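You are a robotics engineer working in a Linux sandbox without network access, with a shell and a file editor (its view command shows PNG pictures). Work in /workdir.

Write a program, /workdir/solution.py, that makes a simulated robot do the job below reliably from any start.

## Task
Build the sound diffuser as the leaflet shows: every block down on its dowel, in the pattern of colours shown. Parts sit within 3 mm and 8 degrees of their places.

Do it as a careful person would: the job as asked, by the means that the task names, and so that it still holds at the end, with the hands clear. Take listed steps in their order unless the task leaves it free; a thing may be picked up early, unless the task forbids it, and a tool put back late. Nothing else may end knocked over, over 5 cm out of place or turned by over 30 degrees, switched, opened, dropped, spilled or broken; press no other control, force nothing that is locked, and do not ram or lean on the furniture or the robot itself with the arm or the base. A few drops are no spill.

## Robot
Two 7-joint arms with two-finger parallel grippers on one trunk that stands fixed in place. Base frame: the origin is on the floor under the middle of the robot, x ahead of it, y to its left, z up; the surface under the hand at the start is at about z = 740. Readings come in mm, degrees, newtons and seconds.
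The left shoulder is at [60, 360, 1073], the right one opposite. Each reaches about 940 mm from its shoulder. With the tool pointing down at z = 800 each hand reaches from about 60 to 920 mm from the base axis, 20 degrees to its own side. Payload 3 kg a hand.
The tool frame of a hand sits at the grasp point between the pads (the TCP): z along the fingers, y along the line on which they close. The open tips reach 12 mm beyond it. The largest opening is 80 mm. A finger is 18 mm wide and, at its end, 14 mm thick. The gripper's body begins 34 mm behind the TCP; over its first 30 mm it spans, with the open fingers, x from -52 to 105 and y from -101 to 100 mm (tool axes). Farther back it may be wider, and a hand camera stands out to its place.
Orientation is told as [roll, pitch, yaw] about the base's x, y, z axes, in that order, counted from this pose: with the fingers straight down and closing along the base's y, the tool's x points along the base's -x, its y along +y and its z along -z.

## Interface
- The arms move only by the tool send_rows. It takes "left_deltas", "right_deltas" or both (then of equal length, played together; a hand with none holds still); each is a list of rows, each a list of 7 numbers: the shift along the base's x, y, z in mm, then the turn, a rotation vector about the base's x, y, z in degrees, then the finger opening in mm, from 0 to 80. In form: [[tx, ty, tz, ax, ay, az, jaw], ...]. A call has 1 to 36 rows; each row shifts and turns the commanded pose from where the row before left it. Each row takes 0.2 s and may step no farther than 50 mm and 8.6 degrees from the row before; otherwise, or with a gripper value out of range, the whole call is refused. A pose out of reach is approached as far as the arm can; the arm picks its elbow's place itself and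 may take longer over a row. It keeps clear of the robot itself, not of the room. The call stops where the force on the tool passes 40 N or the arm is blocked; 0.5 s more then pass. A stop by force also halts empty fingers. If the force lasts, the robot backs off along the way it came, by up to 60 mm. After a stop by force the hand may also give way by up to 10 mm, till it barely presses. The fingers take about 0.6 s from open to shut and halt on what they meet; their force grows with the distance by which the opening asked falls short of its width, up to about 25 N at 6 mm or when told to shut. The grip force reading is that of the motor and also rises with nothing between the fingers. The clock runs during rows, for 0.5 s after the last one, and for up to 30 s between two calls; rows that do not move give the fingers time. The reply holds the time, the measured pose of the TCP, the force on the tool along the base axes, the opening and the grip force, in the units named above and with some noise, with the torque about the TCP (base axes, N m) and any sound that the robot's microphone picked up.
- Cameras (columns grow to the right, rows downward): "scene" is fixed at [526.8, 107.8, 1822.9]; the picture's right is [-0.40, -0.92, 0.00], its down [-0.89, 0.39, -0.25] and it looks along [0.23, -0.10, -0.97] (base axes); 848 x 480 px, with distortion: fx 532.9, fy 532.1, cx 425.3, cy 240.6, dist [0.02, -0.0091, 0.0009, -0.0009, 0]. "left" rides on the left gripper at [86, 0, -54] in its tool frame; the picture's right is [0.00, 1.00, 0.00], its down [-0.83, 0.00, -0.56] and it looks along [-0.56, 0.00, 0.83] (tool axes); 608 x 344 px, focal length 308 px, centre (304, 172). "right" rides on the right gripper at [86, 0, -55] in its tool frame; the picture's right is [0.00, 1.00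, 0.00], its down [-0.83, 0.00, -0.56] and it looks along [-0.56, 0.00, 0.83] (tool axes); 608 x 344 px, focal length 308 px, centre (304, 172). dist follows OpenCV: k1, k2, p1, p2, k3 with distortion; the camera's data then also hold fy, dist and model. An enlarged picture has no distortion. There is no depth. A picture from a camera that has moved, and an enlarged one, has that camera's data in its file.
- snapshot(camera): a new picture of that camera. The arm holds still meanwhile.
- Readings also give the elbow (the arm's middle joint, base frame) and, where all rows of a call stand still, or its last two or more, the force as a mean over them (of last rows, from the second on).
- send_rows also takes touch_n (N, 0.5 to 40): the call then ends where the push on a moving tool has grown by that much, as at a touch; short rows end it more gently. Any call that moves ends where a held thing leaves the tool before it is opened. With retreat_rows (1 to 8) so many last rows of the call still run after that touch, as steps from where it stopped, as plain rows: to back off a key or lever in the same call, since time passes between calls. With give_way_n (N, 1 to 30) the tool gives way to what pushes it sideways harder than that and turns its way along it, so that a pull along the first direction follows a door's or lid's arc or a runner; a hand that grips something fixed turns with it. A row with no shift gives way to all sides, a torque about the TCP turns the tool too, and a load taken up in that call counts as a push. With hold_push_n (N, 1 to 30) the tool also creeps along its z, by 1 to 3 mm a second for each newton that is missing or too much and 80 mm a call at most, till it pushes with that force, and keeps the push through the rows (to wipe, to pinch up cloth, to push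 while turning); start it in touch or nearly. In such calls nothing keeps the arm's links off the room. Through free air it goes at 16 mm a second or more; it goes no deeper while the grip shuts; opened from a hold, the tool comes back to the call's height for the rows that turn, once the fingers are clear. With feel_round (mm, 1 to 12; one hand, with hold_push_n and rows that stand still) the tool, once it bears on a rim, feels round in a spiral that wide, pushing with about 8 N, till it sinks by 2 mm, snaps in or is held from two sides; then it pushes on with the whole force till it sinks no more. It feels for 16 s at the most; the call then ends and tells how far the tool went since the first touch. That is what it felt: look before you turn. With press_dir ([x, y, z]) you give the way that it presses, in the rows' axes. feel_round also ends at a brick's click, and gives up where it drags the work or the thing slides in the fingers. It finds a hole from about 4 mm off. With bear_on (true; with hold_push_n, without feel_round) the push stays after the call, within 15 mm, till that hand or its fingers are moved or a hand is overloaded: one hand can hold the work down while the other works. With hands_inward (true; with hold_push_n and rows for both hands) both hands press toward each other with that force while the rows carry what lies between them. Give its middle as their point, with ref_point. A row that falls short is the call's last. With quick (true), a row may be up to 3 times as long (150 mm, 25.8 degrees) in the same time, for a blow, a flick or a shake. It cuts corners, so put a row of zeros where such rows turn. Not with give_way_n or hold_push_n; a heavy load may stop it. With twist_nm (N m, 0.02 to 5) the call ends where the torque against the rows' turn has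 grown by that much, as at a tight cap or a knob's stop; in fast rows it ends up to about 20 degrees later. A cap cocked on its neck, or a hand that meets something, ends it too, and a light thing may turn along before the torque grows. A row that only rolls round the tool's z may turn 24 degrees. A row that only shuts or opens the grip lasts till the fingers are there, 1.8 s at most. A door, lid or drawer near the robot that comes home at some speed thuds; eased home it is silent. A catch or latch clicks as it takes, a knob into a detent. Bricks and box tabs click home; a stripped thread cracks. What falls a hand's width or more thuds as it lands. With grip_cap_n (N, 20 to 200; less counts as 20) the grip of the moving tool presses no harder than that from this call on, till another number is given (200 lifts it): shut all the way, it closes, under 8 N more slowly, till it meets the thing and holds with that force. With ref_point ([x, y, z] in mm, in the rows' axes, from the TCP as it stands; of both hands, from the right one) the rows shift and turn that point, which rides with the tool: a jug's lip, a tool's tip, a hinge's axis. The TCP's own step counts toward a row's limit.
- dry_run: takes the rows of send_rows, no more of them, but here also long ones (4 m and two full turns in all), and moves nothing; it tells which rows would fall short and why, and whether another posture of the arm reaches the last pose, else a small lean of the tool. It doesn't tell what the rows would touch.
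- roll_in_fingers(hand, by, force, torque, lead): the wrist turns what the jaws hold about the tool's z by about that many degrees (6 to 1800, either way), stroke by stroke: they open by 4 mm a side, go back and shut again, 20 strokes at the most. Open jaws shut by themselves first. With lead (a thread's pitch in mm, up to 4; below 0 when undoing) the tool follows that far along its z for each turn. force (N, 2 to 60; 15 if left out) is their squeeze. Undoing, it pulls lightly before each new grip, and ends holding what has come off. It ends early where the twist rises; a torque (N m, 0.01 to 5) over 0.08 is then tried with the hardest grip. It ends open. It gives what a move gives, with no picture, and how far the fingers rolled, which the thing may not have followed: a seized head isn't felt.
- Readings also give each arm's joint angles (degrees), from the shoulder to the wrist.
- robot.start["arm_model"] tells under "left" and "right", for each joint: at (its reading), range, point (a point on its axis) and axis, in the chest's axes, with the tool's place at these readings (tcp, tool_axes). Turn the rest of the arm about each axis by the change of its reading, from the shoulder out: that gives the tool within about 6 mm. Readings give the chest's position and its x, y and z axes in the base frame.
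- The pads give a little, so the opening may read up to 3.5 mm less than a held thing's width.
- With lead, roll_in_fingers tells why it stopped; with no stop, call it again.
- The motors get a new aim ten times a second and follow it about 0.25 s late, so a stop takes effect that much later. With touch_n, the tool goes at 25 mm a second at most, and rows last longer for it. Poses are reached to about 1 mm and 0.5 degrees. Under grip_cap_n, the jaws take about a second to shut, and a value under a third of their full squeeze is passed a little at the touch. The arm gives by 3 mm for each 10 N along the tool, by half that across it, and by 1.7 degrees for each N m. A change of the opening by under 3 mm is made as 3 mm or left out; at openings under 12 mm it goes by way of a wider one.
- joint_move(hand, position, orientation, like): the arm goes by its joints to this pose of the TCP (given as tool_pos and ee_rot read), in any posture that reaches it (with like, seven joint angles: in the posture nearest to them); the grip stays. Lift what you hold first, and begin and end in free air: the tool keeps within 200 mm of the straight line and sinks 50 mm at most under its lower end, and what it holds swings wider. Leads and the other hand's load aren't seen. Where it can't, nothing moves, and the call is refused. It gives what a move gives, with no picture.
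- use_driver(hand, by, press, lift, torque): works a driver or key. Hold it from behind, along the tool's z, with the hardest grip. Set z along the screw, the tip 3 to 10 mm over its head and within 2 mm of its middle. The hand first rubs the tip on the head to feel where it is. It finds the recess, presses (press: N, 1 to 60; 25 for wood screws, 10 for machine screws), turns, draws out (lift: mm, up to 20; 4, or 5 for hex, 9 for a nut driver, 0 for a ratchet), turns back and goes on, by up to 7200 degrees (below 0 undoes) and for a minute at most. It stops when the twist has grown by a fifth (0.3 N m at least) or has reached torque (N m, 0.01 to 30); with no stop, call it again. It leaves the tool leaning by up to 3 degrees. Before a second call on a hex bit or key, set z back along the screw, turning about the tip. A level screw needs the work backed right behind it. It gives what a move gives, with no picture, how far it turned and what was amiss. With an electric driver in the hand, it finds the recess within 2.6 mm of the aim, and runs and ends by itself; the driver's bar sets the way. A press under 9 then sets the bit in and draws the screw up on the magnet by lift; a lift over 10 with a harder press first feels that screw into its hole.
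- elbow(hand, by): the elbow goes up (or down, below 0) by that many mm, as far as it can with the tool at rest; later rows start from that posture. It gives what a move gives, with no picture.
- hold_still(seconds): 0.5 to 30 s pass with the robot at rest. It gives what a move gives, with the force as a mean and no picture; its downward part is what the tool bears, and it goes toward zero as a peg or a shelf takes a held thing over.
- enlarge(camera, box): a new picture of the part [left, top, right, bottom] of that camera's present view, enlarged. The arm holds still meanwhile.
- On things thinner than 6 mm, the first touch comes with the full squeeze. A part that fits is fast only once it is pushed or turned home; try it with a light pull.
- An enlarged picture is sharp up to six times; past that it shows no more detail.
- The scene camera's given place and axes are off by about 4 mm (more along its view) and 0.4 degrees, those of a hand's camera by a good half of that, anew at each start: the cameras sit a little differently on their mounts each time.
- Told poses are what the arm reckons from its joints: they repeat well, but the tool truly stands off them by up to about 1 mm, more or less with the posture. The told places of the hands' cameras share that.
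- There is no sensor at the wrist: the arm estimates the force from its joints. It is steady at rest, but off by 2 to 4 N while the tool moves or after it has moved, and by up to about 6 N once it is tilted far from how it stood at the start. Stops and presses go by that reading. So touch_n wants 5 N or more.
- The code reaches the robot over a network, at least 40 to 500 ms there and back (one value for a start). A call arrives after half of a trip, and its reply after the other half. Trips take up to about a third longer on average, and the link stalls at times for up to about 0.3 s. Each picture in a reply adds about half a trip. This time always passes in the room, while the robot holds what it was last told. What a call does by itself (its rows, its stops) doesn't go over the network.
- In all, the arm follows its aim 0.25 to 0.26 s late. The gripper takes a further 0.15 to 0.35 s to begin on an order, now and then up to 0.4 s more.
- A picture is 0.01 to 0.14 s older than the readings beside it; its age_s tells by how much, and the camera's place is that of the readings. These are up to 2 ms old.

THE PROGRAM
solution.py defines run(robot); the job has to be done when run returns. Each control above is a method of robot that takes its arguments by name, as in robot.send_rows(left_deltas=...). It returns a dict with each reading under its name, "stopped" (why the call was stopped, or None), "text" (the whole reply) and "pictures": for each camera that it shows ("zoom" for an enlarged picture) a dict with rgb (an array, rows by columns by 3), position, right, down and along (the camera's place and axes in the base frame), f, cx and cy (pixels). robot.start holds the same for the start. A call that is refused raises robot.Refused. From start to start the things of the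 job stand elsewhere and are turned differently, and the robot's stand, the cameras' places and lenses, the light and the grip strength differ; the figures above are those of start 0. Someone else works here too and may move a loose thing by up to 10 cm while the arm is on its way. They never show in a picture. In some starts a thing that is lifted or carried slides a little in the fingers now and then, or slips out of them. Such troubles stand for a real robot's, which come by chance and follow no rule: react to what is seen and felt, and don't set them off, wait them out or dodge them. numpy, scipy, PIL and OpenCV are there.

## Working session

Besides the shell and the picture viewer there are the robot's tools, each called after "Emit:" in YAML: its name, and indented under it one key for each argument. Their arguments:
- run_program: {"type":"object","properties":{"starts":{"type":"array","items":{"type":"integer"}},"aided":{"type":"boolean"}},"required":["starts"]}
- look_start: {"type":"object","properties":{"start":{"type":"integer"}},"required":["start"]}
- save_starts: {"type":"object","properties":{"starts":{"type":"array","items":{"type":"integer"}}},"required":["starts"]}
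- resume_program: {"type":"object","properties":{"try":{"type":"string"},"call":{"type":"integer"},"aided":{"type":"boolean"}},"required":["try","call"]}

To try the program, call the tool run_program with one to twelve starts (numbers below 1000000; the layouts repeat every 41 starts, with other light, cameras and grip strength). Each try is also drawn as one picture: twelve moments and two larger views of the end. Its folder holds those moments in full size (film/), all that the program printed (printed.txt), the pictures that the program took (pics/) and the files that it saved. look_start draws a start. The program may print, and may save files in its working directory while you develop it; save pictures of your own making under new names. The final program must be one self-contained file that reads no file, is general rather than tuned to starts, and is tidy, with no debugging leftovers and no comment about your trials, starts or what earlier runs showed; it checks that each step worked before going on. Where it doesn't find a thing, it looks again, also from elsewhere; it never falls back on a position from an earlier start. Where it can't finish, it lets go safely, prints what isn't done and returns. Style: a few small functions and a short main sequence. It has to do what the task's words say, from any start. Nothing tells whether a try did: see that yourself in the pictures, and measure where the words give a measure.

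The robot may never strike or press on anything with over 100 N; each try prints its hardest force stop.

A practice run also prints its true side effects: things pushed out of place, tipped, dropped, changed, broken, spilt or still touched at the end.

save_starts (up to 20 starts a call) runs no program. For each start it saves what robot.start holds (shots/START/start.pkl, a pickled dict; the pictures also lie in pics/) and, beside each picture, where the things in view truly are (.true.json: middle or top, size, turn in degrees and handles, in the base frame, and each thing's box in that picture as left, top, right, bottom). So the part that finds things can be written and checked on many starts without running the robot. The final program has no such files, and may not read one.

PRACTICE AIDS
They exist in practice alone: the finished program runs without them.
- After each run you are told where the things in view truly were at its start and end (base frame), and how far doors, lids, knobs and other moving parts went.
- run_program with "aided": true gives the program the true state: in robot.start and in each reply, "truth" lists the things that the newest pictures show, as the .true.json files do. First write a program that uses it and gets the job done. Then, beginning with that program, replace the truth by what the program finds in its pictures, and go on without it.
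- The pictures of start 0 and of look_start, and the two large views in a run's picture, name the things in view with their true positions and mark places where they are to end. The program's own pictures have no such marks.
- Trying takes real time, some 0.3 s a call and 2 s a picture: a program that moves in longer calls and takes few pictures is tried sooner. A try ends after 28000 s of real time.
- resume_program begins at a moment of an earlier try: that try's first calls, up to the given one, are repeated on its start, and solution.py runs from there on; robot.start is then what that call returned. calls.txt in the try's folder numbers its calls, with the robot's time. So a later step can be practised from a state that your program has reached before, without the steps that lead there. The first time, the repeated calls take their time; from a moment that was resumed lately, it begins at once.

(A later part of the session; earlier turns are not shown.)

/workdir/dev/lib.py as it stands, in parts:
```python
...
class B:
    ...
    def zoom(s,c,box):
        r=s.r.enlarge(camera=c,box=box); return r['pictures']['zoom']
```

```bash
cd /workdir && python3 - <<'E'
s=open('dev/measure029.py').read()
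head,rest=s.split('D={',1); tail='for s,t in D'+rest.split('for s,t in D')[1]
D='''D={822:"638 24 -78|687 -71 770 102;639 -39 782 -168;654 90 770 -168;622 41 795 -79;663 50 807 -79;606 -88 782 12;671 9 782 -169;598 -48 807 102;647 -80 795 102;565 114 770 -168;606 122 782 102;590 -7 795 -168;646 131 795 -169;582 33 770 -79;679 -31 807 11",
825:"631 -27 -158|699 -30 770 -68;515 -16 782 -67;546 -93 770 22;592 15 795 -68;683 8 807 -158;623 -61 782 22;668 46 782 -158;661 -45 807 22;737 -14 795 -68;630 31 770 112;721 24 782 -158;645 -7 795 22;531 -55 795 -158;607 -23 770 112;585 -77 807 -68",
828:"659 36 -91|608 140 770 179;645 -25 782 -92;686 -67 770 -91;647 57 795 -91;689 56 807 -91;687 15 782 179;607 99 782 -1;604 -24 807 178;645 -66 795 179;606 58 770 89;649 140 782 179;605 17 795 178;691 139 795 88;690 98 770 -91;686 -26 807 -91",
832:"703 83 -90|650 186 770 -180;691 21 782 0;691 62 770 90;691 103 795 90;733 103 807 0;649 -20 782 -90;650 145 782 0;650 21 807 0;691 -20 795 90;733 144 770 90;692 186 782 -90;650 63 795 180;733 185 795 -178;650 104 770 0;732 21 807 -90",
835:"599 -20 -28|704 -43 770 -28;648 -60 782 62;555 -57 770 152;684 -79 795 -118;539 -2 807 -28;665 -116 782 63;503 18 782 152;628 -96 807 152;592 -77 795 152;559 35 770 62;631 -4 782 152;575 -21 795 -28;522 55 795 -118;483 -18 770 -118;667 -24 807 62",
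838:"626 44 -82|645 109 770 -82;588 -66 782 99;570 56 770 98;639 150 795 -171;651 68 807 9;658 27 782 99;599 144 782 -171;664 -14 807 -172;629 -60 795 8;558 138 770 -171;564 97 782 -171;576 15 795 -171;610 62 795 -81;617 21 770 8;582 -25 807 9",
840:"601 23 22|533 27 770 -158;565 -49 782 113;625 20 770 -158;587 5 795 -67;647 74 807 -158;510 -27 782 -68;717 13 782 22;549 -12 807 -157;701 51 795 -68;526 -65 770 112;609 58 782 -68;640 -18 795 112;495 11 795 113;685 89 770 -158;678 -2 807 -158",
843:"606 40 102|663 31 770 103;640 -58 782 -167;614 63 770 -77;596 143 795 -78;565 94 807 -167;672 -9 782 102;573 54 782 -167;631 -18 807 -168;600 -67 795 -77;680 -49 770 102;636 152 782 13;654 72 795 -168;622 23 795 -168;555 134 770 -167;582 13 807 -78",
847:"668 55 -81|687 121 770 -81;700 39 782 -80;613 67 770 10;653 73 795 -81;646 114 807 9;667 -8 782 -171;640 155 782 -170;707 -2 807 -80;673 -49 795 -171;599 148 770 -81;606 107 782 -170;619 26 795 10;680 161 795 -78;714 -42 770 -170;626 -15 807 -171",
850:"591 77 93|556 178 770 93;608 -25 782 3;602 98 770 4;604 57 795 -87;558 137 807 -177;647 18 782 -87;561 96 782 -177;563 55 807 -87;597 180 795 -87;645 59 770 3;639 182 782 -87;567 -28 795 -87;643 100 795 -177;565 14 770 -177;606 16 807 -88",
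853:"559 -84 164|542 -67 770 -16;661 -101 782 74;610 -130 770 -16;463 -45 795 -16;621 -90 807 -17;531 -107 782 -16;474 -4 782 75;491 -95 807 74;581 -78 795 73;452 -84 770 74;633 -50 782 74;649 -141 795 -16;554 -28 795 164;593 -39 770 164;570 -118 807 -108",
856:"599 144 -6|618 130 770 -6;495 142 782 -96;540 179 770 85;577 134 795 84;581 175 807 -8;532 97 782 -96;659 125 782 84;536 138 807 -6;700 121 795 -6;704 162 770 -6;622 171 782 84;613 89 795 -6;499 183 795 174;573 92 770 84;663 166 807 174"}
'''
open('dev/measure030.py','w').write(head+D+tail)
E
python3 dev/measure030.py
echo; for k in "left the tool" "has moved" "frame is not" "Not done"; do echo "$k: $(cat runs/029_*/printed.txt runs/030_*/printed.txt | grep -c "$k") in $(grep -l "$k" runs/029_*/printed.txt runs/030_*/printed.txt | wc -l) tries"; done; cat runs/029_*/printed.txt runs/030_*/printed.txt | grep -c .
python3 - <<'E'
from PIL import Image, ImageDraw
import glob
S=[822,825,828,832,835,838,840,843,847,850,853,856]
M=Image.new('RGB',(1860,1400))
for i,s in enumerate(S):
    d=f'/workdir/runs/030_start{s}'
    end=Image.open(sorted(glob.glob(d+'/film/11_*'))[0]).convert('RGB'); z=Image.open(sorted(glob.glob(d+'/pics/*zoom.png'))[0]).convert('RGB').rotate(180)
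    end=end.resize((620,350)); z.thumbnail((170,120))
    x,y=(i%3)*620,(i//3)*350
    M.paste(end,(x,y)); M.paste(z,(x,y+350-z.height)); ImageDraw.Draw(M).text((x+4,y+4),str(s),fill='yellow')
M.save('/workdir/view/final_2.png')
E
cmp solution.py runs/030_start856/solution.py && echo same; grep -n "#" solution.py | grep -v "# ----"
```

```text
822 lcbobc/o.l.ol/c.clbo xy 1.4 z 0.5 yaw 1
825 lcbobc/oblc.l/.ocl.o xy 1.6 z 0.5 yaw 1
828 lcbobc/o.l.ol/coclb. xy 1.2 z 0.5 yaw 1
832 lcb.b./o.lcol/coclbo xy 1.3 z 0.5 yaw 2
835 lc.obc/obl.ol/c.clbo xy 0.9 z 0.5 yaw 1
838 lcbob./o.lc.l/coclbo xy 1.6 z 0.5 yaw 1
840 lc.obc/oblc.l/co.lbo xy 1.5 z 0.5 yaw 1
843 l.bobc/oblc.l/cocl.o xy 1.2 z 0.5 yaw 1
847 lc.obc/obl.ol/coclb. xy 1.2 z 0.5 yaw 3
850 lcbobc/oblc.l/.ocl.o xy 0.8 z 0.5 yaw 1
853 lcbobc/oblc.l/.ocl.o xy 1.1 z 0.5 yaw 2
856 lcbobc/oblcol/.ocl.. xy 1.2 z 0.5 yaw 2

left the tool: 33 in 11 tries
has moved: 3 in 3 tries
frame is not: 1 in 1 tries
Not done: 0 in 0 tries
37
same
22:HEIGHT = {'cream': 30., 'orange': 55., 'blue': 80., 'brown': 105.}  # in the leaflet's order
25:FLOOR_TOP, RIM_TOP, DOWEL_TOP = 15., 22.5, 31.  # above the table
26:CELLS = list(itertools.product(range(ROWS), range(COLUMNS)))  # row 0 is at the hanger
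28:# Colours against the table's grey: means and spreads of log R/G, log G/B, log brightness.
41:SURE = .35  # least product of matching edges, matching colour and contrast for a block
47:FOREARM_KINK = .21  # radians between the forearm's axis and the line from elbow to wrist
48:FOLDED, STRETCH = 240., 712.  # nearest and farthest that a wrist is taken from its shoulder
50:PATIENCE = 12  # setbacks in a row before giving up
51:HOPELESS = -1000.  # score of a grip that no clearing of blocks makes possible
52:TOUCH = 9  # newtons at which a move near things stops
53:APPROACH, RELEASE = 10., 5.  # the fingers' opening beyond a block's width
56:# x, y towards the hand's own side, z, pitch, yaw
663:    least_contrast = .7 if colour == 'cream' else 0.  # it may lie on the frame's floor, which looks the same
754:        self.held = None  # the gripped block, in the hand's frame
882:    setbacks: int = 0  # since a block was last set in
974:    sees_frame = choices[:, 0, 2] > -.5  # tilted farther, the camera looks past it
1480:        except Exception as trouble:  # whatever it is, the hands let go before anything else
```

View /workdir/view/final_2.png

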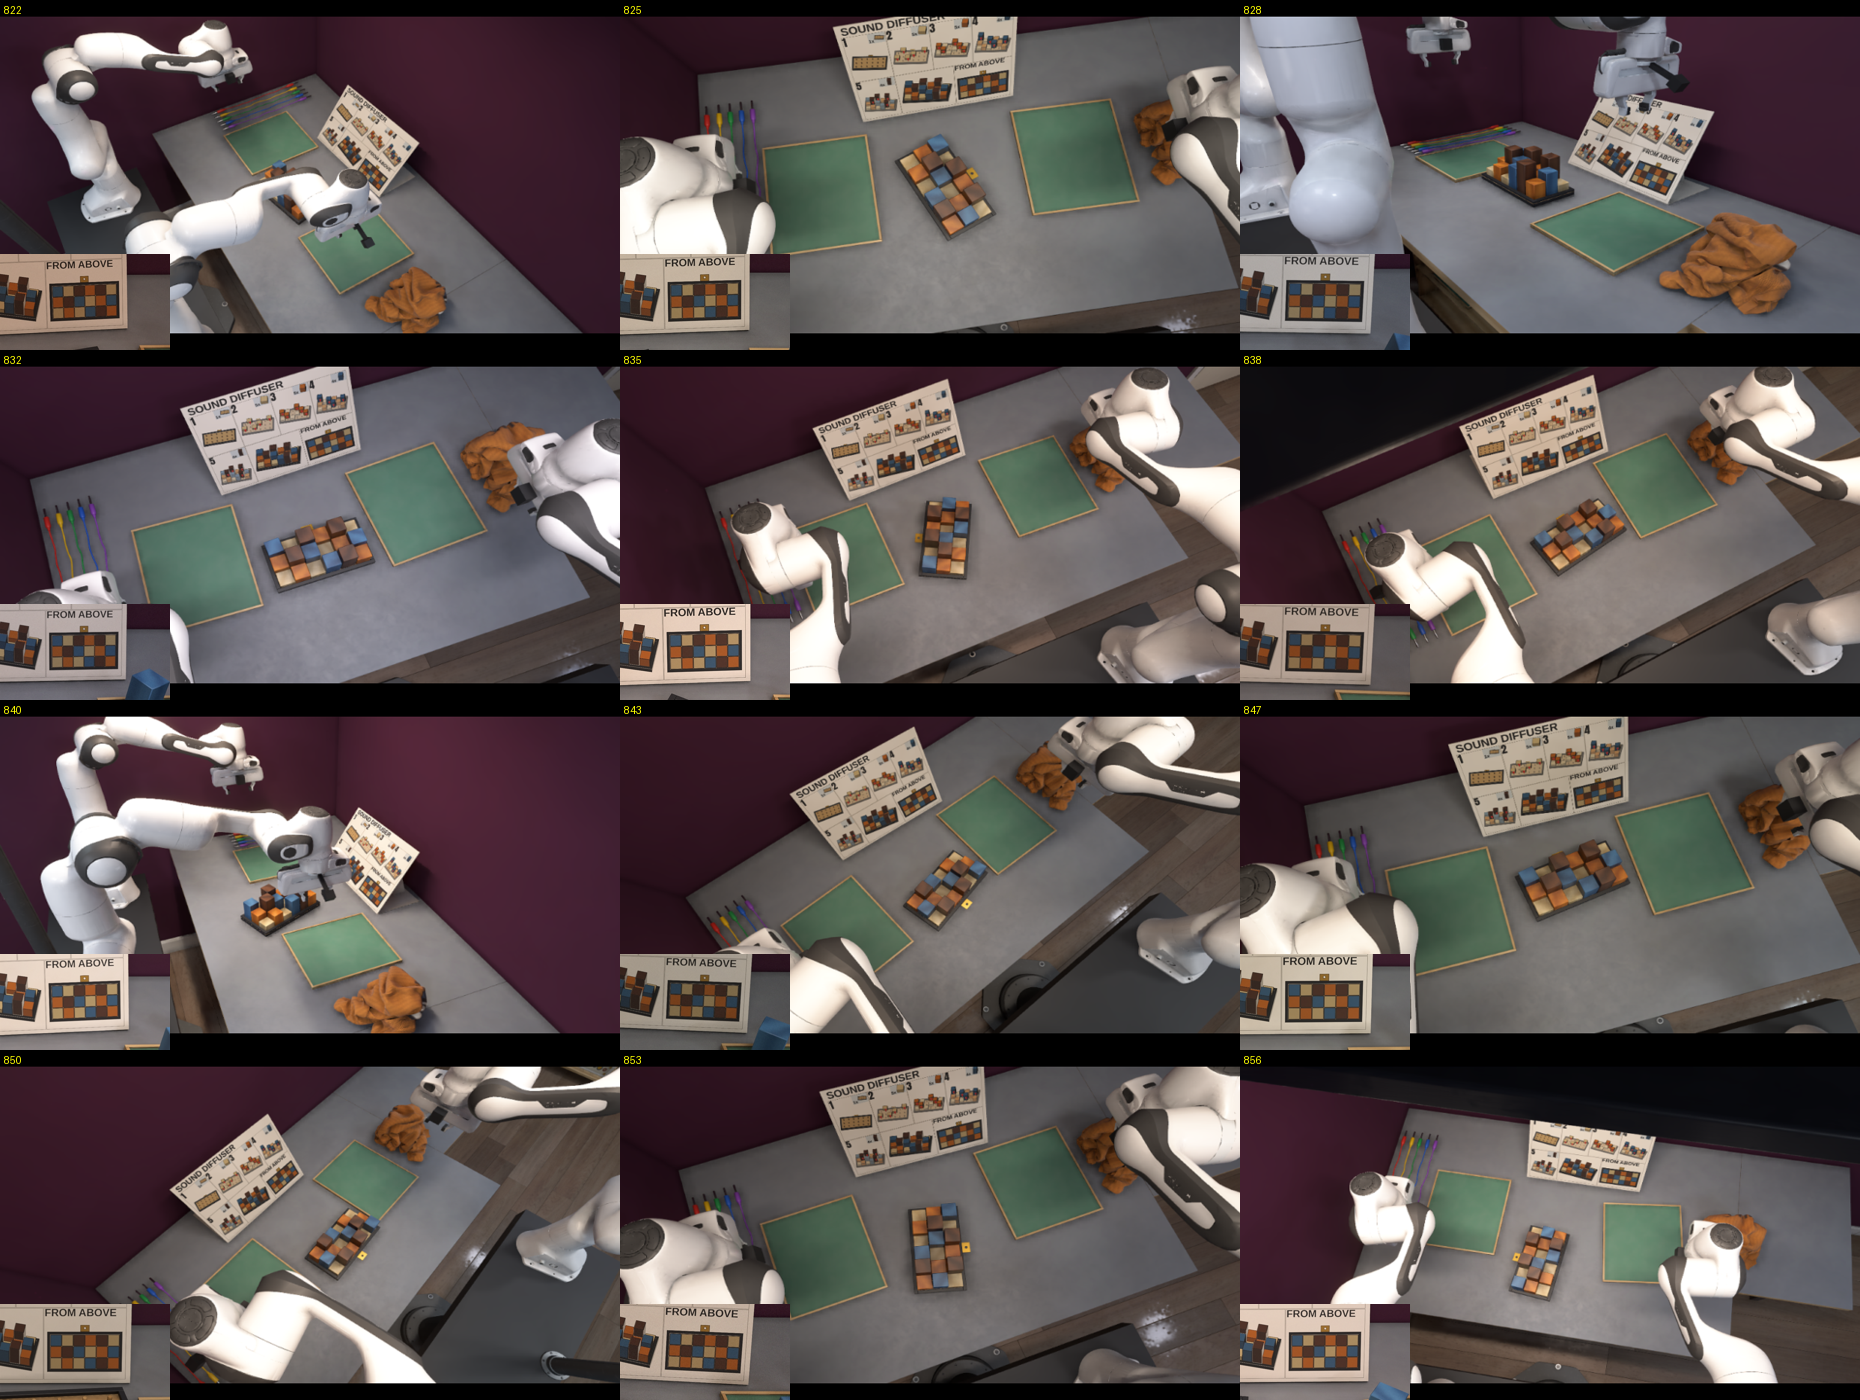

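```bash
cd /workdir && python3 - <<'E'
from PIL import Image, ImageDraw
import glob
M=Image.new('RGB',(1368,774))
for r,s in enumerate((822,828,840)):
    F=sorted(glob.glob(f'/workdir/runs/030_start{s}/pics/*_[lr]*.png'))[-6::2]
    for c,f in enumerate(F):
        M.paste(Image.open(f).convert('RGB').resize((456,258)),(c*456,r*258)); ImageDraw.Draw(M).text((c*456+4,r*258+4),f'{s} {f[-13:]}',fill='yellow')
M.save('/workdir/view/final_3.png')
E
md5sum solution.py
```

```text
7ca44016d4c888b3e219e2291cc9d2f0  solution.py
```

View /workdir/view/final_3.png

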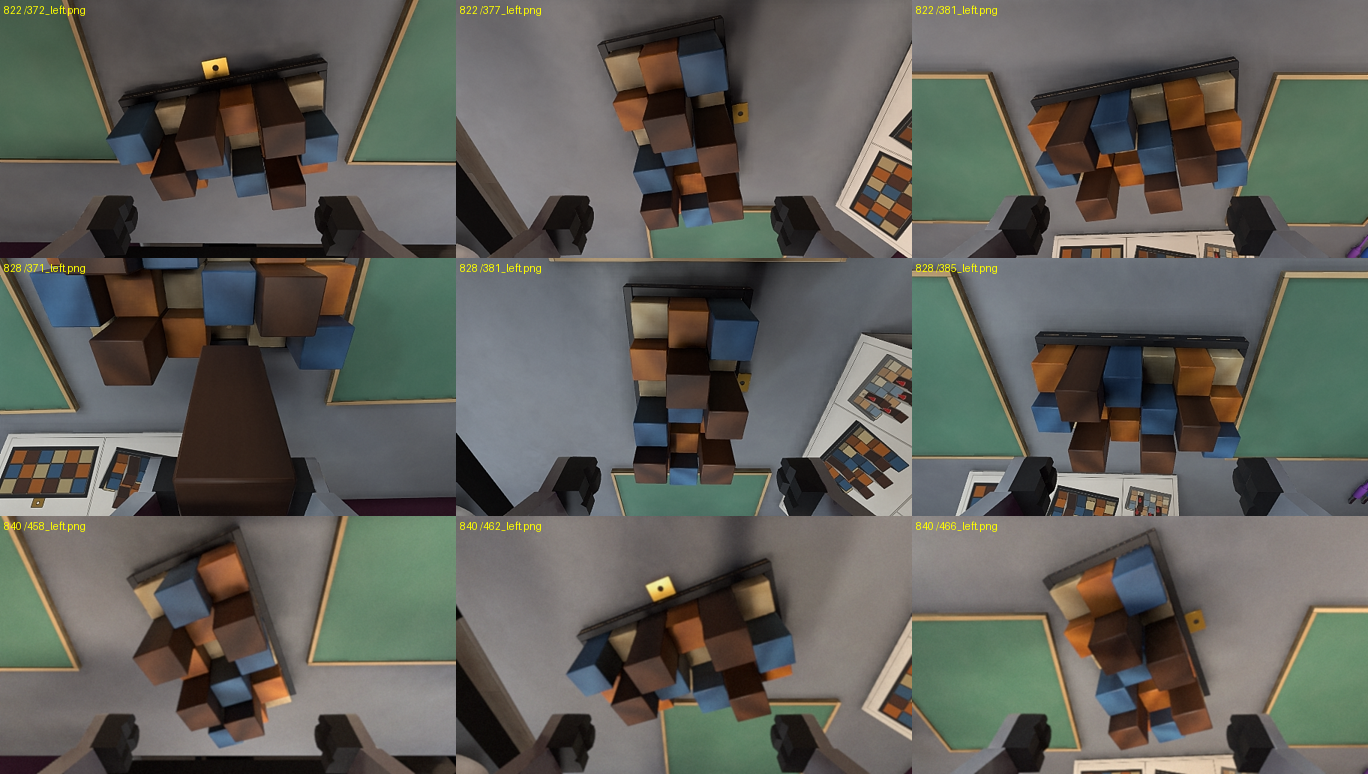

